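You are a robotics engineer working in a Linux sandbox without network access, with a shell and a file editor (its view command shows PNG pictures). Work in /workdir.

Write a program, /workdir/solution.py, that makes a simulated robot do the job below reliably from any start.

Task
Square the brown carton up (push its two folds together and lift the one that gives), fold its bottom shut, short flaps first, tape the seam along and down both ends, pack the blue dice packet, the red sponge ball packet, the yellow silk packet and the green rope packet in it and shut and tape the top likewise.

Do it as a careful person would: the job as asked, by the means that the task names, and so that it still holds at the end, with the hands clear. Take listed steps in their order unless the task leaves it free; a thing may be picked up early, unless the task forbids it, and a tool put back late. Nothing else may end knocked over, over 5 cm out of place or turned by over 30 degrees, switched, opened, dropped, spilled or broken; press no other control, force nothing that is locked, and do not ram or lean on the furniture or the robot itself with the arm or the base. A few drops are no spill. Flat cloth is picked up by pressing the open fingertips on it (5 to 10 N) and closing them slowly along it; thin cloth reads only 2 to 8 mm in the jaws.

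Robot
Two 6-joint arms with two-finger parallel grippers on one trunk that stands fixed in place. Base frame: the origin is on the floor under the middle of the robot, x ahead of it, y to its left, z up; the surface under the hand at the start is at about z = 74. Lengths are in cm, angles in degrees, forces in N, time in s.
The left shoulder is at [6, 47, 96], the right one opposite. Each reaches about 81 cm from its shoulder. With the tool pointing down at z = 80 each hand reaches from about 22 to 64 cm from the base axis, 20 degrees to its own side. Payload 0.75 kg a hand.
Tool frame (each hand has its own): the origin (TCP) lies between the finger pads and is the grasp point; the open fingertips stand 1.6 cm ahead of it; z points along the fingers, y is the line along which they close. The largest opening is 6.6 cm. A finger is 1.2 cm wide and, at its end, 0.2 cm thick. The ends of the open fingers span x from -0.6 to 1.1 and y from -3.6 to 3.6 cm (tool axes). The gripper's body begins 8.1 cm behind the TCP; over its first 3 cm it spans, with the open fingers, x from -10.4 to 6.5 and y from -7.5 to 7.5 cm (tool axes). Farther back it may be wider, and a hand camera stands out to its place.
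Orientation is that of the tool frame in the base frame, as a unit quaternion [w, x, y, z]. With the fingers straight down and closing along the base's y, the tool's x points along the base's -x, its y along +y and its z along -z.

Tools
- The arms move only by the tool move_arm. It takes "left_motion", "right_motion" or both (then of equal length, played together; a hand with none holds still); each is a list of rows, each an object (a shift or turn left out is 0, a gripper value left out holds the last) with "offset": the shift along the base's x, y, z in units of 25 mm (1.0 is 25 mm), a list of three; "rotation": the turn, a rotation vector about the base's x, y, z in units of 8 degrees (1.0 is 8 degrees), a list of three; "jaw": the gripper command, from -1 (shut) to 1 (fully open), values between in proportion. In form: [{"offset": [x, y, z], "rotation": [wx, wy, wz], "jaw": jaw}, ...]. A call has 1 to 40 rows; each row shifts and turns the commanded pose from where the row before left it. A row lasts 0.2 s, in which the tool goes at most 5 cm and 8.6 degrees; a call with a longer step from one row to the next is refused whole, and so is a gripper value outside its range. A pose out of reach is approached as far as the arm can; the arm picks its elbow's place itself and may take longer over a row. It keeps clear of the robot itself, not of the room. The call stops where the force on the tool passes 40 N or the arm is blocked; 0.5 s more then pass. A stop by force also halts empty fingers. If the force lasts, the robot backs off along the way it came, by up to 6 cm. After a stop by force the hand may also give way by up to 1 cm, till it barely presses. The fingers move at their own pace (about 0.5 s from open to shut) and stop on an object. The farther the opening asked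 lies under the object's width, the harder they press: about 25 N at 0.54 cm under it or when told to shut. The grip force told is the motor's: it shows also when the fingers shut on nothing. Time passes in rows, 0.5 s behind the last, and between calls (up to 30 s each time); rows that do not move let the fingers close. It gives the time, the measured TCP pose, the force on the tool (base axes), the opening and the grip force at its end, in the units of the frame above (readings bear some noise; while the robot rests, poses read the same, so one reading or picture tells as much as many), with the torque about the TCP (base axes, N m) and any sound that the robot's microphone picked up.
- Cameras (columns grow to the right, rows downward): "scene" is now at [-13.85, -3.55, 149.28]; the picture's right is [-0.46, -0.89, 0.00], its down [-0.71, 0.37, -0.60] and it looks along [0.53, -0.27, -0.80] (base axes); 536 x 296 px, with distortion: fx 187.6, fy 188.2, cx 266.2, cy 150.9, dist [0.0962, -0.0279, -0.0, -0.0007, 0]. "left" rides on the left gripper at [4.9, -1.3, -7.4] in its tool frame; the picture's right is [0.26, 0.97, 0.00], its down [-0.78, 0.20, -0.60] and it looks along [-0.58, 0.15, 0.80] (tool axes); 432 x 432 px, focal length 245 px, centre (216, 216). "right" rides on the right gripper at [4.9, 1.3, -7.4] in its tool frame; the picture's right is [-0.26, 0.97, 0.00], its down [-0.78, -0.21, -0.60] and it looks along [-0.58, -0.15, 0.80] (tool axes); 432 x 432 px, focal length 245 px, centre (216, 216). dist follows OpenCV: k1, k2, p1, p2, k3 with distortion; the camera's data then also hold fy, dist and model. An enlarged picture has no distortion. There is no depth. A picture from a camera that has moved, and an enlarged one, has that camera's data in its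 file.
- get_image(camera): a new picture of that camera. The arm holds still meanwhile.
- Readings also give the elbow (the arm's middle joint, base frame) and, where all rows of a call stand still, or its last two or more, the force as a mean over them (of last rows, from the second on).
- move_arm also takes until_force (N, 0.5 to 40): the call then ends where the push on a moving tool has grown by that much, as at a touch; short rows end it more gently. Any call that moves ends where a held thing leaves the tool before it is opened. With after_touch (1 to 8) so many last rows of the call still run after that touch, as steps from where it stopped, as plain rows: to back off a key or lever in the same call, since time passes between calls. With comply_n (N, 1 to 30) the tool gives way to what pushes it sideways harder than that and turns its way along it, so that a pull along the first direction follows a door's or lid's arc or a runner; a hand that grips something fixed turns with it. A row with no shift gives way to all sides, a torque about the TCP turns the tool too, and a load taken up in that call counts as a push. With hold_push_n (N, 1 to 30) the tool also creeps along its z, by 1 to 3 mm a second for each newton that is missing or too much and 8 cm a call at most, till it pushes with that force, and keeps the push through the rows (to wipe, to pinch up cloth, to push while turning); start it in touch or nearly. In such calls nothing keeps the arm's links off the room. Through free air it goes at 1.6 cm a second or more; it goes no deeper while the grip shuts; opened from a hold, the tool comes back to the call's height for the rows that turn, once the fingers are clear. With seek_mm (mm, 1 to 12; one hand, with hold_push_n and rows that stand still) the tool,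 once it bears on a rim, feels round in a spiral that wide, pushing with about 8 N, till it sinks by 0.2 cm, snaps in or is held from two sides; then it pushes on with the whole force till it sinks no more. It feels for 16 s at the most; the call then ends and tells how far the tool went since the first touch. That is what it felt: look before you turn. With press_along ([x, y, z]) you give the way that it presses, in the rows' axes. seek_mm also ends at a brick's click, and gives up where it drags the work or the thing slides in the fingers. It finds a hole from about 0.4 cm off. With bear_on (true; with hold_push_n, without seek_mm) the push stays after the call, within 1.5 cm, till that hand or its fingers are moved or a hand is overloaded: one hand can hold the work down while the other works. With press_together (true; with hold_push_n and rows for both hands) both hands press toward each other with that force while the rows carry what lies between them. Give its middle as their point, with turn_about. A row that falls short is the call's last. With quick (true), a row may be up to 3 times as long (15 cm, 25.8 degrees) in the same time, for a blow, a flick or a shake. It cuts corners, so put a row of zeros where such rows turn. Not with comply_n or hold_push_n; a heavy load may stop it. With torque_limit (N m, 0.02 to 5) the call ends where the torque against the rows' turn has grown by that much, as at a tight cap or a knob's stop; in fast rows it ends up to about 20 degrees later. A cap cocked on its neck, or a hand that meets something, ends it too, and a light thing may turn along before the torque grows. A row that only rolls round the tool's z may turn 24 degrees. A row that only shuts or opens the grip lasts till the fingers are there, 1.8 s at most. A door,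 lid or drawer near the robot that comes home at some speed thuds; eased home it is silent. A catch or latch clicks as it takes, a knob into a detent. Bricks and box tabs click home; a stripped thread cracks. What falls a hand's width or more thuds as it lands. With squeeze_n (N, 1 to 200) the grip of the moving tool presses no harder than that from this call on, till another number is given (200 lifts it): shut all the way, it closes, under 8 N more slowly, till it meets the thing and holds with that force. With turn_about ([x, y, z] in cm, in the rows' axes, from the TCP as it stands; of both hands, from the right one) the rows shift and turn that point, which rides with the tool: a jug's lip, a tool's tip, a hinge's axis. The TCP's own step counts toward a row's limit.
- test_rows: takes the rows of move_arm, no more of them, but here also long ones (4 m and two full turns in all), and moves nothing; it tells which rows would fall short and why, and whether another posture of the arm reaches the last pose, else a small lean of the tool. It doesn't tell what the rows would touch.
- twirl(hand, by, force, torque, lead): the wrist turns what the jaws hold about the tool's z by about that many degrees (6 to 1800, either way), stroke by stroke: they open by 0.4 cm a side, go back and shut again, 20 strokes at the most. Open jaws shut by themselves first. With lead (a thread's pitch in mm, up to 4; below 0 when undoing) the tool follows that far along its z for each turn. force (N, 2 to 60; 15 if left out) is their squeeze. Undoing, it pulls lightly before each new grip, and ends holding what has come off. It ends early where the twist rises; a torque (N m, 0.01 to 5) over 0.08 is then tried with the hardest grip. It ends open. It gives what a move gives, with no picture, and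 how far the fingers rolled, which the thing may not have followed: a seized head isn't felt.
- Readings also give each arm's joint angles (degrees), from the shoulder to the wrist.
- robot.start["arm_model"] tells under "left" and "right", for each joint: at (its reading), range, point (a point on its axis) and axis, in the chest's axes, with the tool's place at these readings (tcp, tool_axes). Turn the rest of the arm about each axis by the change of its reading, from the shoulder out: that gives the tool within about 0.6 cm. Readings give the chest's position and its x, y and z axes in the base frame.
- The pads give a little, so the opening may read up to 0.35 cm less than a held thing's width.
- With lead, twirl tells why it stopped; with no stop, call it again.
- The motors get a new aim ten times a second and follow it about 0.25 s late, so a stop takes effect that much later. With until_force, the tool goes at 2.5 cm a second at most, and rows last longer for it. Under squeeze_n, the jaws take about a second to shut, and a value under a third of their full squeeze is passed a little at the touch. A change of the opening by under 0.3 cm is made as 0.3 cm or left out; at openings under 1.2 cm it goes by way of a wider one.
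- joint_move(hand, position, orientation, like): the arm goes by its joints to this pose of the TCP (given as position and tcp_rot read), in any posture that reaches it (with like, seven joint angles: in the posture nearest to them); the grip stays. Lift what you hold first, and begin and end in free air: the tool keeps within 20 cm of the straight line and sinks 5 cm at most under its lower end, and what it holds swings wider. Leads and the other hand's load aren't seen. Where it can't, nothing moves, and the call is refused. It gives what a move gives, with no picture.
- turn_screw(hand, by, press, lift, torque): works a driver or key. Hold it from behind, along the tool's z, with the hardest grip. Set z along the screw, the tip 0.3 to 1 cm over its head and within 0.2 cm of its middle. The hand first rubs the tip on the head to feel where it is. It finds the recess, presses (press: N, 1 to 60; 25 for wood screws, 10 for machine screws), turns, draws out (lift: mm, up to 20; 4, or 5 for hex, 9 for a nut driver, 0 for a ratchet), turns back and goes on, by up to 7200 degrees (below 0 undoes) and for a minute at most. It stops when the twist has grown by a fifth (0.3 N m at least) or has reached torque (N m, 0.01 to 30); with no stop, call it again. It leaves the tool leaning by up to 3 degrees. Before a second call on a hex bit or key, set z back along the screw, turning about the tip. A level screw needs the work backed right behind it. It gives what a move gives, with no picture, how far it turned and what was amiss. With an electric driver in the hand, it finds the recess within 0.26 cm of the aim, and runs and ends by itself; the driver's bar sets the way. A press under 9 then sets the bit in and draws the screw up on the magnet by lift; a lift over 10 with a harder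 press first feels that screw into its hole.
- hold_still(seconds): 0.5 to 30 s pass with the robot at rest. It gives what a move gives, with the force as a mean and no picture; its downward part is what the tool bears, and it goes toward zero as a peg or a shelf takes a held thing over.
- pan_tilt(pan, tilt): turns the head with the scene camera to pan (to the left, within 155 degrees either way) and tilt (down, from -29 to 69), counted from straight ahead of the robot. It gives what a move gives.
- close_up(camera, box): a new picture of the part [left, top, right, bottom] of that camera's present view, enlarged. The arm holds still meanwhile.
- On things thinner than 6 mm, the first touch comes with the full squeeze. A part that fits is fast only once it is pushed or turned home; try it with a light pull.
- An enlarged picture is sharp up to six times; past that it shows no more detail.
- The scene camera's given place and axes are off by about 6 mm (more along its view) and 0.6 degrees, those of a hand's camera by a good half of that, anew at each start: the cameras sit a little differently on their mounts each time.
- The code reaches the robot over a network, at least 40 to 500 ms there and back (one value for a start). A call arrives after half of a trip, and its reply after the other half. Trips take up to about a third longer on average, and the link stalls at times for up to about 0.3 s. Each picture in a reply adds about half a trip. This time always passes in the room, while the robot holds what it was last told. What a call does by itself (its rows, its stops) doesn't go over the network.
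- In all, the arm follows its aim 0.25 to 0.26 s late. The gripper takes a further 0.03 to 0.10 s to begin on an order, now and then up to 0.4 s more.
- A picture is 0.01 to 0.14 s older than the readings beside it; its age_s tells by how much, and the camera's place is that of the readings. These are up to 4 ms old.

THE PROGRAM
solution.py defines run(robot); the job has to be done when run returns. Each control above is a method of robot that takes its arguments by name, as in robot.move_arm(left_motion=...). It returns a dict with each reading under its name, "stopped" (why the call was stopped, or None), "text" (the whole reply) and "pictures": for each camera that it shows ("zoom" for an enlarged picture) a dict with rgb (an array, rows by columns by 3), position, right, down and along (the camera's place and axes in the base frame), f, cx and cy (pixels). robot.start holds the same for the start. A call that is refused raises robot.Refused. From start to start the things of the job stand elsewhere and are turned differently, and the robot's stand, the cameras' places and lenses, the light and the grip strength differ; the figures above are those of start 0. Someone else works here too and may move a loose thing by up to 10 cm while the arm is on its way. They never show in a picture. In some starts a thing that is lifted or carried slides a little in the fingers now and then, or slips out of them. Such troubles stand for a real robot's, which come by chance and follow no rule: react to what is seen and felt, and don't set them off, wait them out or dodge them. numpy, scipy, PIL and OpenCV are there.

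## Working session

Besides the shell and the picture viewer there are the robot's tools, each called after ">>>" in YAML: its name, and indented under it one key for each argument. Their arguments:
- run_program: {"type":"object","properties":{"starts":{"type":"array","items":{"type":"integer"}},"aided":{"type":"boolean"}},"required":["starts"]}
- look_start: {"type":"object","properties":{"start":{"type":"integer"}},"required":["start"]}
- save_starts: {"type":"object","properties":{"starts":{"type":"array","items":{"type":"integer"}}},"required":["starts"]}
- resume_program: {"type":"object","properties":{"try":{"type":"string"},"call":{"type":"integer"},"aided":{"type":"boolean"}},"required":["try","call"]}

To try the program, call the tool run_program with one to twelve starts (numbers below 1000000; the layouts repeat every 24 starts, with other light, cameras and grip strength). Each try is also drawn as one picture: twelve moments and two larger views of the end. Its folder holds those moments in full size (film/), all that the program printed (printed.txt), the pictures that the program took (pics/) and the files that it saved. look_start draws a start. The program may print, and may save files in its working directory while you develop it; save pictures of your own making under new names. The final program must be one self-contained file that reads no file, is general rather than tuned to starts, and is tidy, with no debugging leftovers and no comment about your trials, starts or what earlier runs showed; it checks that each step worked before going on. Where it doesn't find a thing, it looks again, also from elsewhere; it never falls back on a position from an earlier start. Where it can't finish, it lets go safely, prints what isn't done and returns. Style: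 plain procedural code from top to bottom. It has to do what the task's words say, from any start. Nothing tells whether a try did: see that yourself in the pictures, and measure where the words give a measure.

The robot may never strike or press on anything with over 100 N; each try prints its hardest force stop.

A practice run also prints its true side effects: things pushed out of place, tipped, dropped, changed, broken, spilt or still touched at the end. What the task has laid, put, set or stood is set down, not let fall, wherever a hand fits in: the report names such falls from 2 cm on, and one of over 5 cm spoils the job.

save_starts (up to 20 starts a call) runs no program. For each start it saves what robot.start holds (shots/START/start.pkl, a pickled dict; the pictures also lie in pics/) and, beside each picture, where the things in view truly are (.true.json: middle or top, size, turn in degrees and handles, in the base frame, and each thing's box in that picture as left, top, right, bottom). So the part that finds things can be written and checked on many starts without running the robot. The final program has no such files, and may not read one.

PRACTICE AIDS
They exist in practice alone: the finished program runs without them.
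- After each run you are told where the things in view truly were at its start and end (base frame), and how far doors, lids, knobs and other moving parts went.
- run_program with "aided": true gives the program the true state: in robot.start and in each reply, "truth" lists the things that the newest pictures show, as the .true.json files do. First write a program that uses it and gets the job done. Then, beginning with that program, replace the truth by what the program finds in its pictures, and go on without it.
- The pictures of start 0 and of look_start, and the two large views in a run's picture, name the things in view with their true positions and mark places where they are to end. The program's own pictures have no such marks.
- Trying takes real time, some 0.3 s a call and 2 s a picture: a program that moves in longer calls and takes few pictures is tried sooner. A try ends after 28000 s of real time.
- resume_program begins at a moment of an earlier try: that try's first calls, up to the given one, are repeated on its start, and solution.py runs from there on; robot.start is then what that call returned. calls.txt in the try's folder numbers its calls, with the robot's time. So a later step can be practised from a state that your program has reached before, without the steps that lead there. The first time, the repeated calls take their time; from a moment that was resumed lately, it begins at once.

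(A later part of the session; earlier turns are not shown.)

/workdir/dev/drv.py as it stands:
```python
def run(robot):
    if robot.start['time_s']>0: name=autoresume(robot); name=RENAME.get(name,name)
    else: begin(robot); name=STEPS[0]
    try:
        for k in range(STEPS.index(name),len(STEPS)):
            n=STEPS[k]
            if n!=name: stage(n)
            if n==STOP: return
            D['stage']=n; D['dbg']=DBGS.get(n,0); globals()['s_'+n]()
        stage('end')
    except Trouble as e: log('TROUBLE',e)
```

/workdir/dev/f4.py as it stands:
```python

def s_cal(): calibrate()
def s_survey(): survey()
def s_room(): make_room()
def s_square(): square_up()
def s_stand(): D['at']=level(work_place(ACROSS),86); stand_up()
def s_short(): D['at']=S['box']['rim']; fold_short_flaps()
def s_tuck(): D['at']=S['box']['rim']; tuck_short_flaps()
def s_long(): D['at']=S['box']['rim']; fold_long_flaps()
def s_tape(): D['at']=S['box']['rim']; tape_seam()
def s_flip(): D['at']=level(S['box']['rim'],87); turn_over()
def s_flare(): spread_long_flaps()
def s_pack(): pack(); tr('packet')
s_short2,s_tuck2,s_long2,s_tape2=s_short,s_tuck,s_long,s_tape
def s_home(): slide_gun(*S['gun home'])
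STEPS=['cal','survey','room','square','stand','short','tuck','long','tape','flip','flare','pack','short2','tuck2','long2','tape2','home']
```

```bash
cd /workdir && cat src/25_seebox.py && sed -n 1,243p src/50_flat.py
```

```text
# ---------------------------------------------------------------- finding the box

# The box is known by the middle of its rim, the heading of its length, the skew of its short walls and
# how far its four upper flaps are folded in: far short, near short, left long, right long.
RIM_UPSIDE_DOWN = TABLE + 17.6
RIM_UPRIGHT = TABLE + 10.3
SLANTS = 16


def line_maps(rgb):
    """For each slant of a line in the picture, how plainly an edge of that slant runs through each pixel."""
    maps = colours(rgb)
    layers = np.dstack([maps['light'], 2 * maps['r'], 2 * maps['b']])
    y, x = np.mgrid[-10:11, -10:11]
    steps = []
    for a in np.arange(SLANTS) * 180 / SLANTS:
        along, across = x * cosd(a) + y * sind(a), y * cosd(a) - x * sind(a)
        kernel = across * np.exp(-(along / 4.5) ** 2 / 2 - (across / 0.9) ** 2 / 2)
        steps.append(np.linalg.norm(cv2.filter2D(layers, -1, kernel / np.abs(kernel).sum()), axis=2))
    steps = np.array(steps)
    plain = steps ** 2 / (steps ** 2 + (3 * np.median(steps)) ** 2)
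    clear = 1 - cv2.dilate(cv2.medianBlur(maps['robot'], 5), np.ones((7, 7)))
    return (plain - 0.6 * ndimage.gaussian_filter(plain, (0, 7, 7)) - 0.1) * clear


def panels(box):
    """The middles and the two half sides of the four walls and the four upper flaps."""
    u, w = heading(box['yaw']), heading(box['yaw'] + 90)
    rim, up, depth = box['rim'], Z, box['rim'][2] - TABLE
    if box['lying']:
        rim, up, w, depth = level(rim - w * 5.05, TABLE + 0.2 + 7.65 * cosd(box['skew'])), -w, Z, 17.5
    v = w * cosd(box['skew']) + u * sind(box['skew'])
    out = u * cosd(box['skew']) - w * sind(box['skew'])
    hinges = rim + np.array([u * 11.2, u * -11.2, v * 7.65, v * -7.65])
    halves = np.array([v * 7.65] * 2 + [u * 11.2] * 2)
    flaps = 3.7 * (np.outer(cosd(box['flaps']), up) - sind(box['flaps'])[:, None] * [out, -out, w, -w])
    if box['strip']:
        flaps[2:] *= 0.71
    return (np.vstack([hinges - up * depth / 2, hinges + flaps - np.outer((0.35, 0.35, 0, 0), up)]),
            np.vstack([halves, halves * 0.975]), np.vstack([[up * depth / 2] * 4, flaps]))


def box_edges(cam, box):
    """Points along the edges of the box that a camera sees, their slant in the picture and their weight."""
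    middles, a, b = panels(box)
    t = np.linspace(-0.9, 0.9, 10)[:, None, None]
    points = np.array([middles + a + b * t, middles - a + b * t, middles + b + a * t, middles - b + a * t])
    steps = np.diff(project(cam, points[:, [0, -1]]), axis=1) / 9
    weights = np.ones((4, 10, 8)) * np.linalg.norm(steps, axis=-1)
    weights[:2, :, :4] *= 0.5
    weights[2, :, :4] *= np.minimum(1, 0.1 + np.abs(box['flaps']) / 45)
    weights[3, :, 4:] = 0
    weights[..., 4:6] *= min(box['flaps'][2:]) < 75
    slants = np.round(np.arctan2(steps[..., 1], steps[..., 0]) * SLANTS / np.pi).astype(int) % SLANTS
    rays, normals = points.reshape(-1, 3) - cam['place'], np.cross(a, b)
    reach = ((middles - cam['place']) * normals).sum(1) / (rays @ normals.T + 1e-9)
    hidden = reach < 0.997
    for side in (a, b):
        hidden &= np.abs(reach * (rays @ side.T) - ((middles - cam['place']) * side).sum(1)) < (side ** 2).sum(1)
    shown = ~hidden.any(1) & (weights.ravel() > 0)
    return points.reshape(-1, 3)[shown], np.repeat(slants, 10, axis=1).ravel()[shown], weights.ravel()[shown]


def fit_box(cam, expected, reach, turn, bent):
    """The box that explains a picture best within a reach and a turn of the expected one, and how well.

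    bent lists the flaps that may stand far from their expected angle.
    """
    sharp = line_maps(cam['rgb'])
    soft = ndimage.gaussian_filter(sharp, (0, 1.6, 1.6))
    scale = 100 * cam['f'] / norm(expected['rim'] - cam['place'])
    shut = min(expected['flaps'][2:]) > 75
    doubt = vec(6, 6, 20, 3 if expected['taped'] else 15, *[25 if k in bent else 4 for k in range(4)])

    def changed(x):
        return dict(expected, rim=expected['rim'] + level(x, 0), yaw=expected['yaw'] + x[2],
                    skew=expected['skew'] + x[3], flaps=expected['flaps'] + x[4:] * [not shut, not shut, 1, 1])

    def score(x, lines=soft):
        points, slants, weights = box_edges(cam, changed(x))
        uv = project(cam, points)
        fit = ndimage.map_coordinates(lines, [slants, uv[:, 1], uv[:, 0]], order=1) @ weights
        return fit / scale - 0.02 * np.log1p((x / doubt) ** 2).sum()

    shifts = np.array([(x, y, 0) for x in np.arange(-reach, reach + 0.1, 0.6) for y in np.arange(-reach, reach + 0.1, 0.5)])
    rough = []
    for yaw in np.arange(-turn, turn + 1, 3):
        for skew in [0] if expected['taped'] or shut else range(-12, 45 if expected['lying'] or turn > 15 else 29, 4):
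            x = vec(0, 0, yaw, skew - expected['skew'], 0, 0, 0, 0)
            points, slants, weights = box_edges(cam, changed(x))
            uv = np.clip(np.round(project(cam, points + shifts[:, None])).astype(int), 0, np.array(soft.shape[:0:-1]) - 1)
            x[:2] = shifts[(soft[slants, uv[..., 1], uv[..., 0]] @ weights).argmax(), :2]
            rough.append(x)
    fits = []
    for x in sorted(rough, key=score)[-5:]:
        for k in range(4, 8):
            angles = np.arange(-100 if k - 4 in bent else -60, 121, 4) - expected['flaps'][k - 4]
            x = max((np.r_[x[:k], a, x[k + 1:]] for a in [0, *angles]), key=score)
        x, _ = climb(score, x, vec(0.5, 0.5, 2, 3, 4, 4, 4, 4), 2)
        fits.append(climb(lambda x: score(x, sharp), x, vec(0.25, 0.25, 1, 1.5, 3, 3, 3, 3), 3))
    x, fit = max(fits, key=lambda f: f[1])
    return changed(x), fit


def find_box(box, bent=(), turns=(15, 9, 9)):
    """The box as the scene camera shows it, if it is in about the given state; else None."""
    for turn in turns:
        cam = look_at(level(box['rim'], box['rim'][2] - 3), 22)
        found, fit = fit_box(cam, box, 10 if turn > 9 else 3, turn, bent)
        if norm(found['rim'] - box['rim']) < 5 and abs(found['yaw'] - box['yaw']) < turn - 2:
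            break
        box = dict(box, rim=found['rim'], yaw=found['yaw'])
    least = 0.22 if S['busy'] else 0.33 if min(box['flaps'][2:]) > 75 else 0.5
    return dict(found, fit=fit) if fit > least else None


def likeliest_box(*states):
    """The box in the first of some states if that fits plainly, or else in the one that fits best."""
    found = []
    for state in states:
        found += filter(None, [find_box(state)])
        if found and found[0]['fit'] > 0.7:
            break
    return max(found, key=lambda box: box['fit'], default=None)


def see_box(*bent):
    """Measures the standing box. If it is not where it was left, it is looked for at every heading."""
    def find():
        turned_any_way = dict(S['box'], rim=level((S['box']['rim'] + vec(42, -17, 0)) / 2, S['box']['rim'][2]), yaw=-48)
        return find_box(S['box'], bent) or find_box(turned_any_way, bent, (90, 9, 9))

    S['box'] = insist('the box as it should stand now', find)


# ---------------------------------------------------------------- making room

def outline(place, yaw, x, y):
    """Points round a level rectangle."""
    corners = np.array([(x[0], y[0], 0), (x[1], y[0], 0), (x[1], y[1], 0), (x[0], y[1], 0)], float)
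    sides = [np.linspace(a, b, 12, endpoint=False) for a, b in zip(corners, np.roll(corners, -1, 0))]
    return place + np.vstack(sides) @ rot(Z, yaw).T


def gun_points(place, yaw):
    return place + np.vstack([GUN_ROLL, GUN_HANDLE, GUN_ROLLER, GUN_ROLLER / 2]) @ rot(Z, yaw).T


def clearance(points, place, yaw, half):
    """How far the nearest point lies outside a level rectangle; below 0 inside it."""
    over = np.abs((points - place) @ rot(Z, yaw))[:, :2] - half
    return (np.linalg.norm(np.maximum(over, 0), axis=1) + np.minimum(over.max(1), 0)).min()


def survey():
    """Finds the table's edge, the packets, the tray and the gun."""
    cam = look_at(vec(45, -15, TABLE), 34)
    maps = colours(cam['rgb'])
    S['wood'] = vec(*[np.median(plan_view(cam, maps[k], vec(45, -25, TABLE), (30, 80), 0.5)) for k in 'rb'])
    S['glow'] = np.median(plan_view(cam, maps['light'], vec(45, -25, TABLE), (30, 80), 0.5))
    S['edge'] = find_table_edge(cam)
    S['gun'] = S['gun home'] = insist('the tape gun', find_gun)[:2]
    S['packets'] = {name: insist(f'the {name} packet', find_packet, name, vec(46, 10, 0), (24, 26), TRAY_FLOOR)
                    for name in PACKETS}
    middle = level(np.mean([place for place, _ in S['packets'].values()], 0), TRAY_FLOOR)
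    yaw = S['packets']['yellow'][1] + np.arange(-18, 19, 6)
    S['tray place'] = insist('the tray', locate, tray_model(), middle, 5, yaw, 16, 0.1)
    S['tray'] = outline(*S['tray place'], (-10.5, 10.5), (-13.5, 13.5))


def insist(what, find, *args):
    """Looks for a thing, once more with the hands out of the way, and then with a hand's camera."""
    free = [h for h in HANDS if h not in S['busy']]
    found = find(*args)
    if found is None:
        park(*free)
        found = find(*args)
    if found is None and free:
        S['hand looks'] = True
        found = find(*args)
        S['hand looks'] = False
        park(*free)
    if found is None:
        raise Trouble(f'I cannot find {what}')
    return found


def slide_gun(goal, goal_yaw):
    """Slides the tape gun over the table by its handle."""
    for _ in range(3):
        place, yaw = S['gun'] = insist('the tape gun', find_gun)[:2]
        if norm(place - goal) < 1.5 and abs(wrap(yaw - goal_yaw)) < 8:
            return

        def grip(t):
            a = yaw + wrap(goal_yaw - yaw) * t
            return place + (goal - place) * t + rot(Z, a) @ vec(-7, -1.8, 0), tilted(heading(a), 0)

        travel(right=raised(grip(0), 12) + (6.0,))
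        come_down(6, right=grip(0))
        jaws('right', 0, 4)
        if gap('right') > 1:
            follow(right=[grip(t) for t in (0.3, 0.6, 0.9, 1, 1)], mask=FLAT, step=1)
        jaws('right', 6)
        relax('right')
        park('right')
    S['gun'] = insist('the tape gun', find_gun)[:2]


def gun_is_handy(place, yaw, slack):
    """Whether the gun lies clear of the carton, and so that the wrist can take it either way round."""
    return (40 - slack < place[0] < 58 and -5 - slack < place[1] - S['gun rest'][0][1] < 2 + slack
            and 14 - slack < wrap(yaw - bearing(place - shoulder('right'))) < 47)


def make_room():
    """Chooses where the gun is to rest between its uses, and slides it there unless it lies well as it is."""
    x, y, z = S['gun'][0]
    place = vec(np.clip(x, 42, 46), min(y, S['tray'][:, 1].min() - 52), z)
    S['gun rest'] = place, bearing(place - shoulder('right')) + 24
    if not gun_is_handy(*S['gun'], 0):
        slide_gun(*S['gun rest'])


# ---------------------------------------------------------------- squaring the carton up

FLAT_HALF = vec(18.6, 12.5)


def fold_finger(u, tilt):
    """Axes of a hand at a fold: it closes along u and leans that way, with the camera's mount out of the way."""
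    return pointing(u * sind(tilt) - Z * cosd(tilt), np.cross(u, Z))


def flat_penalty(place, yaw, things, packets):
    """How badly a flat carton at this place suits the hands that square it up; 0 is good."""
    u = heading(yaw)
    fold = level(place - u * 18.6, TABLE)
    faults = [1.5 - clearance(things, place, yaw, FLAT_HALF),
              -clearance(things, place, yaw, (21.5, 4.5)),
              -clearance(packets, fold, yaw, (7.5, 12.5)),
              strain('left', *tool_at(fold + u, fold_finger(u, 27))) + 1,
              S['edge'] + 6.5 - fold[0], 35 - fold[0], fold[0] - S['edge'] - 25, ((place + u * 18.6)[0] - 42) / 3,
              (abs(wrap(yaw + 90)) - 8) / 4]
    return np.maximum(faults, 0).sum()


def drag_flat(place, yaw, goal, goal_yaw, things):
    """Drags the flat carton under the open fingertips. It only turns while it slides, so the way zigzags."""
    turn = np.clip(wrap(goal_yaw - yaw), -110, 110)
    roll = wrap(yaw + turn / 2 + 90, 180, 20) - yaw - turn / 2
    legs = int(abs(turn) / 10) + 1
    way = []
    for k in range(legs + 1):
        p, a = place + (goal - place) * k / legs, yaw + turn * k / legs
        if 0 < k < legs:
            p = max((p + vec(2.5 * (-1) ** k, d, 0) for d in (0, -1, 1, -2, 2, -4, 4, -6, 6)),
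                    key=lambda q: min(2, clearance(things, q, a, FLAT_HALF)))
        way.append(tool_at(level(p, TABLE + 1), tilted(heading(a + roll), 0)))
    travel(right=raised(way[0], 9) + (6.6,))
    come_down(right=raised(way[0], 1))
    height = aim('right')[0][2] - way[0][0][2]
    follow(right=[raised(w, height) for w in way[:1] + way + way[-1:]], mask=FLAT, gain=0.5, cap=2,
           step=0.8, turn=3, still=3, hold_push_n=8)
    park('right')


def place_flat():
    """Brings the flat carton to where both hands reach its folds."""
    things = np.vstack([S['tray'], gun_points(*S['gun'])])
    packets = np.vstack([outline(p, a, (-PACKETS[n][0] / 2, PACKETS[n][0] / 2), (-2, 2))
                         for n, (p, a) in S['packets'].items()])
    place, yaw = insist('the flat carton', find_flat)
    goals = [(vec(x, y, place[2]), a) for x in range(34, 48) for y in range(-38, -8) for a in (-97, -93, -89, -84)]
    goal, goal_yaw = min(goals, key=lambda g: 0.005 * norm(g[0] - place) + sum(
        flat_penalty(g[0] + vec(d, d, 0), g[1], things, packets) for d in (-0.7, 0.7)))
    for _ in range(5):
        if flat_penalty(place, yaw, things, packets) < flat_penalty(goal, goal_yaw, things, packets) + 0.6:
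            break
        drag_flat(place, yaw, goal, goal_yaw, things)
        place, yaw = insist('the flat carton', find_flat)
    return place, yaw


def push_folds(place, yaw, squeeze):
    """Pushes the two folds together, lifts the right one and bends the tube past square, as it springs back.

    The carton only gives when it is pushed between its two layers. So each hand leans on the table
    with one edge of its fingertips, which holds the other edge at the height of the fold.
    Gives the middle of the tube, or None if it stayed flat.
    """
    u = heading(yaw)
    edges = {'left': TIPS - vec(0, 0.2, 0), 'right': TIPS + vec(0, 1.2, 0)}

    def tip(h):
        return pose(h)[0] + pose(h)[1] @ edges[h]

    def span():
        return norm(tip('right') - tip('left'))

    def lag():
        return (pose('right')[0] - aim('right')[0]) @ u

    def press(push, rise):
        for _ in range(12):
            if force('right') @ u > push or lag() > push / 6 or span() < 36:
                break
            slipped = (tip('left') - anchor) * FLAT
            hold_back = norm(slipped) > 0.7 and norm(aim('left')[0] - left[0]) < 4
            shift(left=-unit(slipped) * 0.6 if hold_back else None, right=Z * rise - u * 0.6, step=0.4, still=1)

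    left = tool_at(level(place - u * 19.8, TABLE), fold_finger(u, 27), edges['left'])
    right = tool_at(level(place + u * 20.2, TABLE + 0.9), fold_finger(u, -22), edges['right'])
    travel(left=raised(left, 12) + (0,), right=raised(right, 12) + (2.0,))
    come_down(left=raised(left, 1.8), right=raised(right, 1.8))
    touch_down('left', 3.5, 12)
    touch_down('right', 3.5, 20)
    shift(left=-Z * 0.5, step=0.5)
    for _ in range(6):
        if (tip('left') - place) @ u > -18.8:
            break
        shift(left=u * 0.8, step=0.4, still=1)
    left, anchor = aim('left'), tip('left')
    press(15, 0)
    flat = span()
    DBG('pressed', flat, lag())
    shift(right=Z * 2, step=0.5)
    press(squeeze, 0.15)
    hinges = {'left': tip('left') + u * 22.3, 'right': level(tip('left') + u * (flat - 15), TABLE + 0.3)}
    DBG('squeezed', flat - span(), lag())

    def right_at(slope, radius):
        spot = hinges['right'] + (u * cosd(slope) + Z * sind(slope)) * radius
        return tool_at(spot, fold_finger(u, np.interp(slope, (38, 84), (-22, -12))), edges['right'])

    def left_at(slope, radius, tilt):
        spot = hinges['left'] + (Z * sind(slope) - u * cosd(slope)) * radius
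        return tool_at(spot, fold_finger(u, tilt), edges['left'])

    def both(*points):
        return {'left': [left_at(*w[:3]) for w in points], 'right': [right_at(*w[3:]) for w in points]}

    move(left=[aim('left'), (left[0] + (tip('left') - anchor) * FLAT / 2, left[1])],
         right=[raised(aim('right'), 1.5), right_at(28, 14.4 - lag() * 0.6), right_at(41, 13.8)], step=0.5)
    DBG(40, flat - span())
    gave = flat > 36 and 0.6 < flat - span() < 4
    if gave:
        follow(**both((6, 21.3, 29, 46, 14.1), (10, 21.3, 37, 54, 14.3), (16, 21.6, 48, 68, 14.5),
                      (22, 21.8, 56, 84, 14.7), (29, 22, 60, 97, 14.8), (34, 22, 62, 105, 14.8)),
               mask=Z, cap=2.5, step=0.6, turn=2)
        for _ in range(3):
            if span() > 16.3:
                shift(left=u * 0.5, right=-u * 0.7, step=0.4, still=2)
        DBG(135, span())
        call('hold_still', seconds=25)
        move(**both((28, 22.3, 58, 95, 15), (17, 22.3, 52, 86, 15), (9, 22.3, 41, 80, 15.2), (4, 22.8, 32, 72, 17)),
             step=0.8, turn=3)
        DBG('back')
    else:
        move(right=[right_at(a, 14.5) for a in (25, 12, 4)], step=0.8)
    shift(left=Z - u * 2.5, right=u * 2, step=0.8)
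    shift(left=Z * 12 - u * 8, right=Z * 3 + u * 3)
    park(*HANDS)
    return level(hinges['right'] - u * 11.2, TABLE) if gave else None


def square_up():
    for squeeze in (25, 28, 31, 22, 28, 31):
        place, yaw = place_flat()
        middle = push_folds(place, yaw, squeeze)
        if middle is not None:
            S['box'] = find_box({'rim': level(middle, TABLE + 7.85), 'yaw': wrap(yaw, 360, -90), 'skew': 0.0,
                                 'flaps': np.zeros(4), 'lying': True, 'strip': False, 'taped': False})
            if S['box']:
                return
    raise Trouble('the carton stays flat')
```

```bash
cd /workdir && cat dev/sm.py; cat go.sh; cat dev/hooks.py | head -150
```

```text
import sys,re,glob,os
# compact summary of the anomalies in runs
pat=sys.argv[1] if len(sys.argv)>1 else sorted(glob.glob('/workdir/runs/*'))[-1].split('/')[-1][:3]
for d in sorted(glob.glob(f'/workdir/runs/{pat}*'),key=lambda d:(d.split('/')[-1][:3],int(d.split('start')[-1]))):
    if not os.path.exists(d+'/log.txt'): print(d,'no log'); continue
    out=[]; stage=''; count={}
    def flush():
        many={k:v for k,v in count.items() if v>{'flat':2,'push_folds':1,'box':{'square':1,'stand':1,'short':2,'tuck':2,'long':2,'tape':4,'flip':1,'flare':1,'pack':2,'short2':2,'tuck2':2,'long2':2,'tape2':4}.get(stage,1),'sees':16,'wall':2,'gun':3}.get(k,99)}
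        if many: out.append(f'{stage}: {many}')
        count.clear()
    for l in open(d+'/log.txt'):
        l=re.sub(' +',' ',l.strip()).replace('[ ','['); m=re.match(r'\[(\d+)\] (.*)',l)
        if not m: continue
        n,t=m.groups(); k=t.split()[0] if t.split() else ''
        if t.startswith('#### ck'): flush(); stage=t.split()[2]; last=n; continue
        if ' sees ' in t: k='sees'
        if t.startswith('gun near'): k='gun near'
        count[k]=count.get(k,0)+1
        bad=k in('STOP','TROUBLE','MOVED','!!') or 'NOT FOUND' in t or 'gun moved' in t or 'TILT' in t or ('heard' in t and 'snap' not in t and not (stage=='flip' and 'thud' in t)) or (k=='push_folds' and 'None' in t)
        e=re.search(r'short by ([\d.]+) cm and ([\d.]+)',t)
        if e and (float(e[1])>2.5 or float(e[2])>5): bad=True
        e=re.search(r'err \[(\S+) (\S+) ?\] (-?\d+)',t)
        if e and (max(abs(float(e[1])),abs(float(e[2])))>1.6 or abs(int(e[3]))>5): bad=True
        if k=='is_taped': count.setdefault('T',0); out.append(f"{stage} {t[9:].replace(' ','').replace('True','T').replace('False','F')}") if (t.endswith('False') and (not t.startswith('is_taped (-1') or count.get('wall',0)>1)) else None
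        if k=='cal' and float(t.split()[-1])>0.4: bad=True
        if bad: out.append(f'{stage} [{n}] {t[:135]}')
    flush()
    ends=re.findall(r'\[(\d+)\] #### ck (\w+)',open(d+'/log.txt').read())
    print('==',d.split('/')[-1],' '.join(f'{b}:{a}' for a,b in ends if len(sys.argv)>2 or b in('square','stand','short','long','tape','flip','pack','short2','long2','tape2','end')))
    seen=set()
    for o in out:
        key=re.sub(r'[-\d.]+','',o)
        if key in seen and 'box' not in o: continue
        seen.add(key); print('  ',o)
    pr=open(d+'/printed.txt').read().strip() if os.path.exists(d+'/printed.txt') else ''
    if 'Traceback' in pr or 'Stopped' in pr: print('   PRINTED',pr[-400:])
#!/bin/bash
# usage: go.sh STOP "dict(stage=level)"
cd /workdir; (cat dev/f4.py; echo "STOP='$1'; DBGS=${2:-{\}}; RENAME={'end':'${3:-end}'}"; cat dev/drv.py) > dev/_cur.py; ./mk.sh dev/_cur.py


# ================================================================ DEV
import re, pickle, builtins, time, sys, glob, traceback
np.set_printoptions(precision=1, suppress=True, linewidth=200)
_log = open('log.txt', 'w')
D = {'n': 0, 'T': {}, 'pics': []}
def log(*a):
    builtins.print(f"[{D['n']}]", *a, file=_log, flush=True)
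def _truth(r):
    for t in r.get('truth') or []: D['T'][t['name']] = t
def call(name, **args):
    r = getattr(S['robot'], name)(**args)
    D['n'] += 1
    if 'left_position' in r: S['reply'] = r
    _truth(r)
    if name in ('close_up', 'get_image'):
        f = sys._getframe(1); st = []
        while f and len(st) < 5: st.append(f.f_code.co_name); f = f.f_back
        pic = list(r['pictures'].values())[0]
        rec = dict(n=D['n'], by=st, tag=D.get('tag'), stage=D.get('stage'), cam=args['camera'], pic={k: v for k, v in pic.items()}, T={k: dict(v) for k, v in D['T'].items()},
                   seen=[t['name'] for t in r.get('truth') or []], reply={k: v for k, v in S['reply'].items() if k not in ('pictures', 'truth', 'arm_model')},
                   S={k: v for k, v in S.items() if k not in ('robot', 'reply', 'scene', 'back', 'sights', 'heard')})
        pickle.dump(rec, open(f"p{D['n']:04d}.pkl", 'wb'))
    elif 'text' in r:
        extra = [l for l in r['text'].split('\n') if l and not l.startswith(('time_s', 'left_', 'right_', 'chest', 'head', 'left joints', 'right joints', 'stops so far', 'stopped in'))]
        ex = ' / '.join(extra)
        if r.get('stopped') and 'until_force' not in args: log('  STOP', re.sub(r'the force on the tool passed its limit|\(the readings.*', '', str(r['stopped']))[11:90], sys._getframe(2).f_code.co_name, sys._getframe(3).f_code.co_name)
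        ex = re.sub(r'hand out of reach, approached as far as the arm can: |\(1 is at the shoulder\)', '', ex)
        if ex and ('short by' in ex or ('heard' in ex and 'heard: rip' not in ex) or D.get('verbose')): log('  >>', ex[:160])
    return r
def show(tag='', hands=HANDS):
    r = S['reply']; s = f"{tag} t={r['time_s']}"
    for h in hands:
        p, R = pose(h); cp, cR = aim(h)
        s += f" | {h[0]} p{p} e{p-cp} a{norm(rotvec(R@cR.T)):.1f} F{vec(*r[h+'_wrist_force'])} g{gap(h)}"
    log(s)
def ck(name):
    pickle.dump(({k: v for k, v in S.items() if k not in ('robot', 'reply')}, dict({k: D[k] for k in ('n', 'T')}, where=[S['reply'][h + '_position'] for h in HANDS], time=S['reply']['time_s'])), open(f'ck_{name}.pkl', 'wb'))
    log(f'#### ck {name} t={S["reply"]["time_s"]}')
def resume(robot, run, name):
    s, d = pickle.load(open(glob.glob(f'/workdir/runs/{run:03d}_*/ck_{name}.pkl')[0], 'rb'))
    S.update(dict(crept=set())); S.update(s); D.update(d); S['robot'] = robot; S['reply'] = robot.start; _truth(robot.start)
def ang():
    o = [''.join(w[0] for w in n.split()[2:]) + f"={t['now']:.0f}" for n, t in sorted(D['T'].items()) if 'now' in t]
    c = D['T'].get('brown carton')
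    log('     A', ' '.join(o), *([c['centre'], c['yaw'], c['tilt']] if c else []))
def tr(*names):
    for n, t in D['T'].items():
        if any(k in n for k in names): log('     T', n.replace('brown carton', 'bc'), t.get('centre', t.get('top')), *[f'{k}={t[k]}' for k in ('yaw', 'tilt', 'now') if k in t])
_call0 = call
def call(name, **args):
    old = {k: vec(*t['centre']) for k, t in D['T'].items() if 'centre' in t}
    r = _call0(name, **args)
    for t in r.get('truth') or []:
        n = t['name']
        if n in old and n in D.get('seen', ()) and ('packet' in n or n in ('brown carton', 'red tape gun', 'stock tray', 'carton leaflet')):
            d = norm(vec(*t['centre']) - old[n]); near = min(norm(pose(h)[0] - old[n]) for h in HANDS)
            held = n == 'brown carton' or gap('right') < 5 or gap('left') < 5
            if d > 1.0 and (not held or n in ('stock tray', 'carton leaflet')): log('  MOVED', n, old[n], t['centre'], f'hand {near:.0f}', [f.name for f in traceback.extract_stack()[-5:-1]])
    D['seen'] = [t['name'] for t in r.get('truth') or []]
    return r
def traced(name, after=None):
    f = globals()[name]
    def g(*a, **k):
        r = f(*a, **k)
        if after: after(r, *a, **k)
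        else: log(name, r if r is not None else '')
        return r
    globals()[name] = g
def _cmp(name, r, t, period, fix=None):
    if r is None: log(name, 'NOT FOUND'); return
    if t is None: log(name, r[0], f'{r[1]:.0f}'); return
    c = vec(*t['centre']) + (fix(t) if fix else 0)
    log(name, r[0], f'{r[1]:.0f}', 'err', (r[0] - c)[:2], f"{wrap(r[1] - t['yaw'], period):.0f}")
traced('find_flat', lambda r: _cmp('flat', r, D['T'].get('brown carton'), 360, lambda t: heading(t['yaw']) * 7.5))
traced('find_gun', lambda r: _cmp('gun' if not r or r[2] == 0 else f'gun !! FACE {r[2]}', r, D['T'].get('red tape gun'), 360))
traced('find_packet', lambda r, n, *a: _cmp(n, r, ([t for k, t in D['T'].items() if k.startswith(n) and 'packet' in k] or [None])[0], 180))
traced('fit_errors', lambda r, v: log('cal', r[0], f'{r[1]:.2f}'))
traced('touch_down', lambda r, h, *a: log('touch', h, r, f'tip z {min((pose(h)[0] + FINGERS[[0,1,2,3,8,9,10,11]] * vec(1, gap(h) / 6.6 + .03, 1) @ pose(h)[1].T)[:, 2]):.2f}'))
def stage(name):
    D['stage'] = name; ck(name)

def DBG(tag, *a, half=22, at=None):
    if not D.get('dbg'): return
    show(f'{tag} {[np.round(x,1).tolist() if not isinstance(x,dict) else x for x in a] if a else ""}')
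    if D['dbg'] > 1:
        c = D['T'].get('brown carton'); P = at if at is not None else D.get('at', vec(40, -18, 82))
        look_at(P, half)
    ang()

def autoresume(robot):
    best = None
    for f in glob.glob('/workdir/runs/*/ck_*.pkl'):
        d, name = f.rsplit('/', 1); name = name[3:-4]
        if int(d.split('/')[-1][:3]) < 55: continue
        l = [l for l in open(d + '/log.txt') if f'#### ck {name} t=' in l]
        if not l: continue
        dt = abs(float(l[-1].split(' t=')[1]) - robot.start['time_s'])
        if dt > 8: continue
        s, dd = pickle.load(open(f, 'rb'))
        e = sum(norm(vec(*w) - robot.start[h + '_position']) for h, w in zip(HANDS, dd.get('where', [s['aim'][h][0] for h in HANDS]))) + 0.1 * dt
        if best is None or e < best[0]: best = (e, s, dd, d, name)
    e, s, dd, d, name = best
    S.update(crept=set()); S['hand looks'] = False; S.update(s); S.get('box', {}).setdefault('strip', False); D.update(dd); S['robot'] = robot; S['reply'] = robot.start; _truth(robot.start); log(d[14:], name, f'{e:.2f}')
    return name

def true_box():
    T = D['T']; a = vec(*T['brown carton']['centre']); c = T['brown carton']; b = S['box']
    P = {n[13:]: t for n, t in T.items() if n.startswith('brown carton ') and n in D['seen']}
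    yaw = wrap(c['yaw'], 180, b['yaw']); u = heading(yaw); w = np.cross(Z, u)
    bw = [t['now'] for n, t in P.items() if n == 'back wall'] + [180 - t['now'] for n, t in P.items() if n in ('left wall', 'right wall')]
    back = [vec(*P['back wall']['centre'])] if 'back wall' in P else [vec(*t['pivot']) for n, t in P.items() if n.startswith('back') and 'flap' in n and not b.get('lying')]
    skew = b.get('skew', 0)
    if back:
        m = (a + back[0]) / 2; d = back[0] - a
        skew = -wrap(bearing(d) - yaw - 90, 180) if not b.get('lying') else np.degrees(np.arctan2(d @ u, d[2]))
    else: m = a + w * 7.65 * np.sign((b['rim'] - a) @ w)
    flaps = b['flaps'].copy()
    if not b.get('lying'):
        for n, t in P.items():
            d = vec(*t.get('centre', m)) - m
            if 'flap' in n and ('bottom' in n) == (b['rim'][2] > 88):
                k = (0 if d @ u > 0 else 1) if n.split()[0] in ('left', 'right') else (2 if d @ w > 0 else 3)
                flaps[k] = t['now']
    return dict(rim=level(m, b['rim'][2]), yaw=yaw, skew=skew, flaps=flaps, wall=180 - bw[0] if bw else 90, tilt=c['tilt'], z=m[2])
def _see_truth():
    b = S['box']; look_at(level(b['rim'], b['rim'][2] - 3), 22); t = true_box()
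    log('box', t['rim'], f"{t['yaw']:.0f}", t['flaps'], f"skew {t['skew']:.0f} tilt {t['tilt']} z {t['z']:.1f}")
    b.update(rim=t['rim'], yaw=t['yaw'], flaps=t['flaps'], skew=t['skew'])
if 'see_box' not in globals(): see_box = _see_truth
_call1 = call
def call(name, **args):
    r = _call1(name, **args)
    if name == 'move_arm' and D.get('dbg') == 3 and not D['stage'].startswith('tape') and min(pose(h)[0][2] for h in HANDS) < D.get('zmax', 97) and not any(f.name in ('come_down','travel','touch_down') for f in traceback.extract_stack()[-6:]):
        look_at(D.get('at', vec(40, -18, 82)), D.get('half', 22))
        s = ''
        for h in HANDS:
            if h + '_motion' in args:
                p, R = pose(h); s += f" {h[0]}{p + R @ TIPS} F{np.round(vec(*S['reply'][h + '_wrist_force'])).astype(int)}"
        T = D['T']; o = [''.join(w[0] for w in n.split()[2:]) + f"={t['now']:.0f}" for n, t in sorted(T.items()) if 'now' in t and n in D['seen'] and abs(t['now']) > 3 and n.split()[2:] not in (['back', 'wall'],)]
        c = T.get('brown carton'); log(s, *o, c['centre'], c['yaw'], c['tilt'])
    return r

def true_gun():
    g = D['T']['red tape gun']; G = vec(*g['centre']); d = G - vec(*g['handles'][0]); y = -pose('right')[1][:, 1]
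    n = unit(np.cross(d, y)); gx = rot(n, -np.degrees(np.arctan2(1.8, 9.3))) @ unit(d); gy = np.cross(n, gx)
    return G + 14.1 * gx - 5 * gy, np.column_stack([gx, gy, n])
def _gun_truth():
    p, R = pose('right'); look_at(p + R @ S['grip'][0] * 0.5, 19); c, G = true_gun()
```

```bash
cd /workdir && python3 dev/sm.py 151 | grep -v "held thing left\|: {\|tuck2.*MOVED" | awk '/^==/{p=($2 ~ /start(36|37|40|41|47)$/)} p' | cut -c1-170 | head -70
```

```text
== 151_start36 square:86 stand:199 short:214 long:313 tape:347 flip:527 pack:583 short2:852 long2:943 tape2:1002 end:1201
   tape2 [1172] MOVED red tape gun [47. -57.5 77.8] [47.0, -58.1, 76.9] hand 12 ['let_gun_go', 'jaws', 'move', 'call']
== 151_start37 square:87 stand:204 short:219 long:340 tape:374 flip:553 pack:609 short2:860 long2:951 tape2:1010
   short [250] STOP row 3 (right hand): at 43 N call move
   short [256] box [47. -9.4 91.6] -98 fit 0.33 err [3.9 3. ] 23 skew -12/0 [72 60 -6 2] [0 60 -1 -1]
   short [257] box [47.3 -9.5 91.6] -97 fit 0.38 err [4.2 2.9] 24 skew -11/0 [77 77 -6 1] [0 77 -1 -1]
   tape2 [1053] gun NOT FOUND
   tape2 [1061] TROUBLE I cannot find the tape gun
== 151_start40 square:67 stand:154 short:169 long:289 tape:323 flip:502 pack:558 short2:809 long2:900 tape2:959 end:1159
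   short [200] STOP row 4 (right hand): at 44 N call move
   short [206] box [41.9 -11.3 91.6] -96 fit 0.31 err [1.5 1.9] 34 skew -8/-4 [70 52 -6 5] [1 52 -1 -1]
   tape2 [1130] MOVED red tape gun [46.4 -51.9 77.8] [46.3, -52.5, 76.9] hand 11 ['let_gun_go', 'jaws', 'move', 'call']
== 151_start41 square:86 stand:299 short:314 long:493 tape:527 flip:705 pack:761 short2:1035 long2:1126
   square [166] STOP row 3 (right hand): at 40 N call move
   square [187] push_folds 25 None
   short [345] STOP row 3 (right hand): at 40 N call move
   short [350] >> heard: thud
   short [351] box [44.7 -14.7 91.6] -105 fit 0.32 err [2.8 -1.3] 14 skew 27/11 [-9 -7 -6 5] [0 -7 -1 -1] TILT 95
   short [352] box [42.5 -13.6 91.6] -119 fit 0.61 err [0.6 -0.2] 0 skew 12/11 [2 -5 -8 11] [0 -5 -1 -1] TILT 95
   short [353] box [42.5 -13.6 91.6] -119 fit 0.61 err [0.6 -0.2] -0 skew 12/11 [1 -5 -7 11] [0 -5 -1 -1] TILT 95
   short [409] box [39.5 -8.6 91.6] -100 fit 0.25 err [-2.4 3.5] 29 skew 10/-3 [65 72 -7 5] [1 72 -1 -1] TILT 95
   short [410] box [38.8 -8.2 91.6] -107 fit 0.29 err [-3.2 3.9] 22 skew 3/-3 [55 65 -8 3] [1 65 -1 -1] TILT 95
   short [411] box [42.5 -12.2 91.6] -129 fit 0.53 err [0.6 -0.1] 0 skew -1/-3 [-1 -1 -8 11] [1 -1 -1 -1] TILT 95
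   pack [986] MOVED blue dice packet [42.5 -9.1 75.4] [47.9, -8.2, 75.4] hand 8 ['pick', 'follow', 'move', 'call']
   pack [989] right sees blue NOT FOUND
   long2 [1156] STOP row 2 (left hand): the arm was blocked; the commanded pose is now the measured call move
   long2 [1214] STOP row 2 (left hand): the arm was blocked (hand on something outside); the command call move
   long2 [1296] box [42.9 -10. 84.3] -1 fit 0.29 err [5.7 -8.8] -0 skew -4/2 [90 90 89 90] [89 87 64 -5] TILT 92
   long2 [1297] box [42.9 -10. 84.3] -1 fit 0.31 err [5.8 -8.8] -0 skew -3/2 [90 90 88 90] [89 87 65 -5] TILT 92
   long2 [1298] box [36.8 -0.9 84.3] -1 fit 0.52 err [-0.3 0.3] 0 skew 1/2 [90 90 57 -4] [89 87 65 -5] TILT 92
   long2 [1299] box [36.8 -1. 84.3] -1 fit 0.52 err [-0.3 0.2] -0 skew 0/2 [90 90 56 -3] [89 87 65 -5] TILT 92
   long2 [1305] TROUBLE the long flaps do not lie flat
== 151_start47 square:87 stand:141 short:156 long:255 tape:289 flip:468 pack:524 short2:783 long2:874 tape2:933 end:1133
   pack [601] MOVED blue dice packet [39. -27.3 77.1] [38.7, -27.2, 76.1] hand 2 ['release', 'jaws', 'move', 'call']
   pack [635] MOVED red sponge ball packet [30.9 0.2 75.9] [36.0, -0.8, 75.9] hand 8 ['pick', 'travel', 'move', 'call']
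   pack [636] MOVED red sponge ball packet [36. -0.8 75.9] [39.6, -1.5, 75.9] hand 10 ['g', 'packet_near', 'hand_view', 'call']
   pack [636] right sees red NOT FOUND
   pack [664] MOVED red sponge ball packet [44. -15. 78.7] [43.8, -14.5, 76.6] hand 2 ['release', 'jaws', 'move', 'call']
   tape2 [1104] MOVED red tape gun [48.2 -47.1 77.9] [48.2, -47.8, 76.9] hand 11 ['let_gun_go', 'jaws', 'move', 'call']
```

```bash
cd /workdir && for s in 25 29 30 31; do echo == $s; awk '/#### ck short /{p=1} /#### ck tuck /{p=0} p' runs/151_start$s/log.txt | sed 's/  */ /g' | cut -c1-190 | head -12; done; sed -n 150,260p dev/hooks.py | cut -c1-220
```

```text
== 25
[155] #### ck short t=345.8
[172] box [ 40.6 -15.9 91.6] -90 fit 0.97 err [-0.5 0.2] 1 skew -10/-10 [-1 0 -5 4] [ 0 0 -1 0]
[186] STOP row 4 (right hand): at 42 N call move
[188] STOP row 3 (right hand): at 40 N call move
[192] box [ 39.3 -11.2 91.6] -115 fit 0.91 err [-0.6 0.1] -0 skew -1/-1 [ 0 -3 -5 2] [ 0 -3 -1 -1]
[193] box [ 39.3 -11.2 91.6] -115 fit 0.93 err [-0.6 0.1] -0 skew -1/-1 [ 0 -3 -5 2] [ 0 -3 -1 -1]
[212] box [ 40.8 -15.5 91.6] -85 fit 0.95 err [-0.5 0.2] 0 skew -0/-1 [-1 -1 -7 4] [ 0 -1 -1 0]
[232] box [ 40.7 -15.8 91.6] -84 fit 0.88 err [-0.2 0. ] -0 skew 0/0 [55 56 -6 3] [55 56 -1 0]
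== 29
[158] #### ck short t=340.4
[175] box [ 41.4 -15.3 91.6] -89 fit 0.90 err [0.6 0.1] -1 skew -9/-9 [-2 1 0 -1] [0 1 0 0]
[191] STOP row 4 (right hand): at 40 N call move
[195] box [38.7 -5.8 91.6] -89 fit 0.23 err [ 9.8 29.9] 79 skew 7/6 [ 68 -81 1 2] [ 4 0 -1 -1] TILT 87
[196] box [38.8 -4.3 91.6] -87 fit 0.24 err [10. 31.4] 81 skew -9/6 [68 65 0 -1] [ 4 0 -1 -1] TILT 87
[197] box [38.7 -5.9 91.6] -88 fit 0.19 err [ 9.9 29.8] 80 skew 7/6 [ 71 -78 0 2] [ 4 0 -1 -1] TILT 87
[198] box [38.8 -4.3 91.6] -86 fit 0.24 err [10. 31.4] 82 skew -8/6 [74 69 1 -1] [ 4 0 -1 -1] TILT 87
[200] box [38.7 -5.8 91.6] -89 fit 0.23 err [ 9.8 29.9] 79 skew 6/6 [ 69 -82 0 2] [ 4 0 -1 -1] TILT 87
[201] box [38.7 -4.6 91.6] -88 fit 0.23 err [ 9.9 31.1] 80 skew -12/6 [63 64 1 0] [ 4 0 -1 -1] TILT 87
[202] box [38.8 -5.8 91.6] -88 fit 0.19 err [10. 29.9] 80 skew 7/6 [ 70 -80 1 1] [ 4 0 -1 -1] TILT 87
[203] box [38.6 -4.6 91.6] -88 fit 0.23 err [ 9.8 31.1] 80 skew -12/6 [62 66 0 0] [ 4 0 -1 -1] TILT 87
[205] box [ 46.4 -18.3 91.6] -90 fit 0.19 err [17.5 17.4] 78 skew -13/6 [63 64 1 -3] [ 4 0 -1 -1] TILT 87
== 30
[310] #### ck short t=554.0
[327] box [ 39.9 -15.5 91.6] -92 fit 0.96 err [-0.3 0.4] 0 skew -10/-9 [ 0 0 -2 2] [0 0 0 1]
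[341] STOP row 3 (right hand): at 44 N call move
[343] STOP row 4 (right hand): at 40 N call move
[347] box [34.9 -5.6 91.6] -80 fit 0.20 err [ 3.1 28.4] 77 skew -4/2 [68 68 -2 -1] [ 2 -1 -1 -1]
[348] box [34.7 -3.9 91.6] -78 fit 0.24 err [ 2.8 30.1] 79 skew -1/2 [67 75 -2 8] [ 2 -1 -1 -1]
[349] box [ 50.9 -12.8 91.6] -90 fit 0.22 err [19. 21.2] 67 skew 2/2 [61 64 -5 1] [ 2 -1 -1 -1]
[350] box [ 50.9 -12.8 91.6] -91 fit 0.28 err [19.1 21.2] 66 skew 0/2 [62 59 -6 1] [ 2 -1 -1 -1]
[352] box [34.7 -5.2 91.6] -78 fit 0.21 err [ 2.9 28.8] 79 skew -9/2 [60 72 -3 10] [ 2 -1 -1 -1]
[353] box [34.3 -3.9 91.6] -89 fit 0.23 err [ 2.5 30.2] 68 skew -11/2 [65 69 -2 3] [ 2 -1 -1 -1]
[354] box [35.1 -3.6 91.6] -78 fit 0.27 err [ 3.3 30.5] 79 skew -5/2 [66 55 2 4] [ 2 -1 -1 -1]
[355] box [50.9 -5.9 91.6] -81 fit 0.22 err [19.1 28.2] 76 skew -3/2 [68 57 -2 -1] [ 2 -1 -1 -1]
== 31
[138] #### ck short t=254.3
[155] box [ 40.5 -16.2 91.6] -89 fit 0.86 err [-0.3 0.3] 1 skew -9/-10 [1 3 0 0] [0 3 0 0]
[169] STOP row 4 (right hand): at 43 N call move
[171] STOP row 4 (right hand): at 40 N call move
[174] >> heard: thud
[175] box [ 40.8 -11. 91.6] -114 fit 0.69 err [ 0.9 -0.1] -0 skew 4/4 [-6 1 1 2] [ 0 1 -1 -1] TILT 93
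[176] box [ 40.9 -11. 91.6] -114 fit 0.73 err [ 1. -0.] -0 skew 4/4 [-6 2 1 2] [ 0 2 -1 -1] TILT 93
[195] box [ 40.4 -16.2 91.6] -85 fit 0.88 err [-0.3 0.3] 1 skew 5/4 [-2 -1 -1 1] [ 0 -1 -1 -1]
[212] box [ 40.1 -15.9 91.6] -86 fit 0.85 err [-0.3 0.3] 1 skew -9/-9 [ 0 0 -2 0] [ 0 0 -1 -1]
[226] STOP row 4 (right hand): at 43 N call move
[228] STOP row 4 (right hand): at 40 N call move
[232] box [ 42.9 -14.6 91.6] -107 fit 0.60 err [ 0.9 -0.6] 10 skew 8/-1 [ 0 1 -1 1] [ 1 1 -1 -1]
    p, R = pose('right'); look_at(p + R @ S['grip'][0] * 0.5, 19); c, G = true_gun()
    S['grip'] = R.T @ (c - p), R.T @ G; log('gun in hand', S['grip'][0], 'gx', S['grip'][1][:, 0].round(2).tolist(), 'model', gun_in_hand(45)[0], gun_in_hand(45)[1][:, 0].round(2).tolist())
if 'measure_gun' not in globals(): measure_gun = _gun_truth
def DBG_ROLL(place, lean, lag):
    if not D.get('dbg'): return
    rim, u, w = box_axes(); B = np.column_stack([u, w, Z]); p, R = pose('right')
    s = 'RIP' if heard('rip') else ''
    if D['dbg'] > 2:
        look_at(level(rim, rim[2] + 2), 20); c = D['T']['brown carton']; g = D['T']['red tape gun']; s += f" gun {g['tilt']} {g['yaw']:.0f}"
    log(f" {(place - rim) @ B} {lean} est {(roller() - rim) @ B} lag {lag @ B} skew {rotvec(R @ roller_at(place, lean)[1].T) @ B} tw {S['twist'] @ B} F{np.round(force('right') @ B).astype(int)}", s)
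traced('measure_gun', lambda r: log('seat', S['seat'], f'{r:.0f}', 'true tilt', D['T']['red tape gun']['tilt'], 'est %.1f' % (90 - abs(np.degrees(np.arcsin((pose('right')[1] @ S['grip'][1])[2, 2]))))))

traced('packet_near', lambda r, h, n, *a: _cmp(h + ' sees ' + n, r, ([t for k, t in D['T'].items() if k.startswith(n) and 'packet' in k] or [None])[0], 180))

def DBG_FLIP(point, goals):
    if not D.get('dbg'): return
    rim, u, w = box_axes(); B = np.column_stack([u, w, Z])
    log('  flip', point, *[f"{h[0]} {(pose(h)[0] - g[0]) @ B} {rotvec(pose(h)[1] @ g[1].T) @ B} F{force(h) @ w:.0f}" for h, g in goals.items()])

def from_picture(robot, run, n):
    r = pickle.load(open(f'/workdir/runs/{run}/p{n:04d}.pkl', 'rb'))
    cks = [pickle.load(open(f, 'rb')) for f in glob.glob(f'/workdir/runs/{run}/ck_*.pkl')]
    s, d = max((c for c in cks if c[1]['n'] <= n), key=lambda c: c[1]['n'])
    S['hand looks'] = False; S.update(s); S.update(r['S']); D.update(n=n, T=r['T'], stage='tape', seen=r['seen']); S['robot'] = robot; S['reply'] = robot.start

def _box_after(r, cam, expected, *a):
    f, fit = r; keep = S.get('box'); S['box'] = f
    try:
        t = true_box(); e = '' if f['lying'] else f"err {(f['rim'] - t['rim'])[:2]}"
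        log('box', f['rim'], f"{f['yaw']:.0f} fit {fit:.2f}", e, f"{f['yaw'] - t['yaw']:.0f} skew {f['skew']:.0f}/{t['skew']:.0f}", f['flaps'].round().astype(int), t['flaps'].round().astype(int), *([f"wall {t['wall']:.0f
    except Exception as e: log('box', f, fit)
    S['box'] = keep
traced('fit_box', _box_after)
_tg1 = true_gun
def true_gun():
    g = D['T']['red tape gun']; G = vec(*g['centre']); d = unit(G - vec(*g['handles'][0])); n0 = _tg1()[1][:, 2]
    if abs(d[2]) > 0.85: return _tg1()
    n = min((rot(d, a) @ n0 for a in np.arange(-25, 25, 0.25)), key=lambda n: abs(n[2] - cosd(g['tilt'])))
    gx = rot(n, -np.degrees(np.arctan2(1.8, 9.3))) @ d; A = np.column_stack([gx, np.cross(n, gx), n])
    return G + A @ GUN_ROLLER, A

traced('gun_lies_at', lambda r, *a: r or log('gun moved')); traced('is_taped', lambda r, *a: log('is_taped', a, r)); traced('gun_near', lambda r, *a: _cmp('gun near', r, D['T'].get('red tape gun'), 360)); traced('push_fo

def troller():
    look_at(level(S['box']['rim'], S['box']['rim'][2] + 4), 24); t = true_box(); c, G = true_gun()
    u = heading(t['yaw']); B = np.column_stack([u, np.cross(Z, u), Z]); p, R = pose('right'); g = R.T @ G
    rim0 = D.setdefault('rim0', t['rim'])
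    return dict(r=(c - t['rim']) @ B, lean=np.degrees(np.arctan2(G[:, 0] @ u, -G[2, 0])), side=np.degrees(np.arcsin(G[:, 0] @ B[:, 1])),
                sw=np.degrees(np.arctan2(g[2, 0], g[0, 0])), pry=np.degrees(np.arcsin(g[1, 0])), box=((t['rim'] - rim0) @ B)[:2], yaw=t['yaw'], tilt=t['tilt'], B=B)
def gun_yaw(u):
    g = D['T']['red tape gun']; G = pose('right')[1] @ S['grip'][1]; dd = vec(*g['centre']) - vec(*g['handles'][0])
    def res(x):
        A = turned(x) @ G
        return np.r_[(A @ vec(9.3, 1.8, 0) - dd) / 0.05, (np.degrees(np.arccos(abs(A[2, 2]))) - min(g['tilt'], 180 - g['tilt'])) / 0.4, wrap(bearing(A[:, 0]) - g['yaw']) * norm(A[:2, 0]) / 0.1]
    return turned(least_squares(res, np.zeros(3)).x) @ G, vec(*g['centre'])
def DBG_ROLL(place, lean, push):
    rim, u, w = box_axes(); e = S['end']
    s = ''.join(k[0].upper() for k in ('rip', 'snap') if heard(k)); T = -e * w @ S['reply']['right_torque']
    if not D.get('dbg'):
        if push and place[2] < 0: D.setdefault('roll', []).append(f"{place[2]:.0f}:{T:.1f}{s}")
        elif D.get('roll'): log('wall', *D.pop('roll'))
        if -1 < place[2] < -0.5 and push: log('wall', e, *D.pop('roll'), f'push {push:.1f}')
        return
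    if place[0] > 13 and place[2] > -5: return
    look_at(level(rim, rim[2] + 4), 24); t = true_box(); ut = heading(t['yaw']); A, c = gun_yaw(ut); B = np.column_stack([ut * e, np.cross(Z, ut), Z]); g = pose('right')[1].T @ A
    log(f"{place[[0, 2]]} p{push:.1f} e{(roller() - rim) @ np.column_stack([u * e, w, Z])} T{(c + A @ GUN_ROLLER - t['rim']) @ B} l{np.degrees(np.arcsin(A[:, 0] @ B[:, 0])):.0f} c{np.degrees(np.arcsin(A[:, 0] @ B[:, 1]))
```

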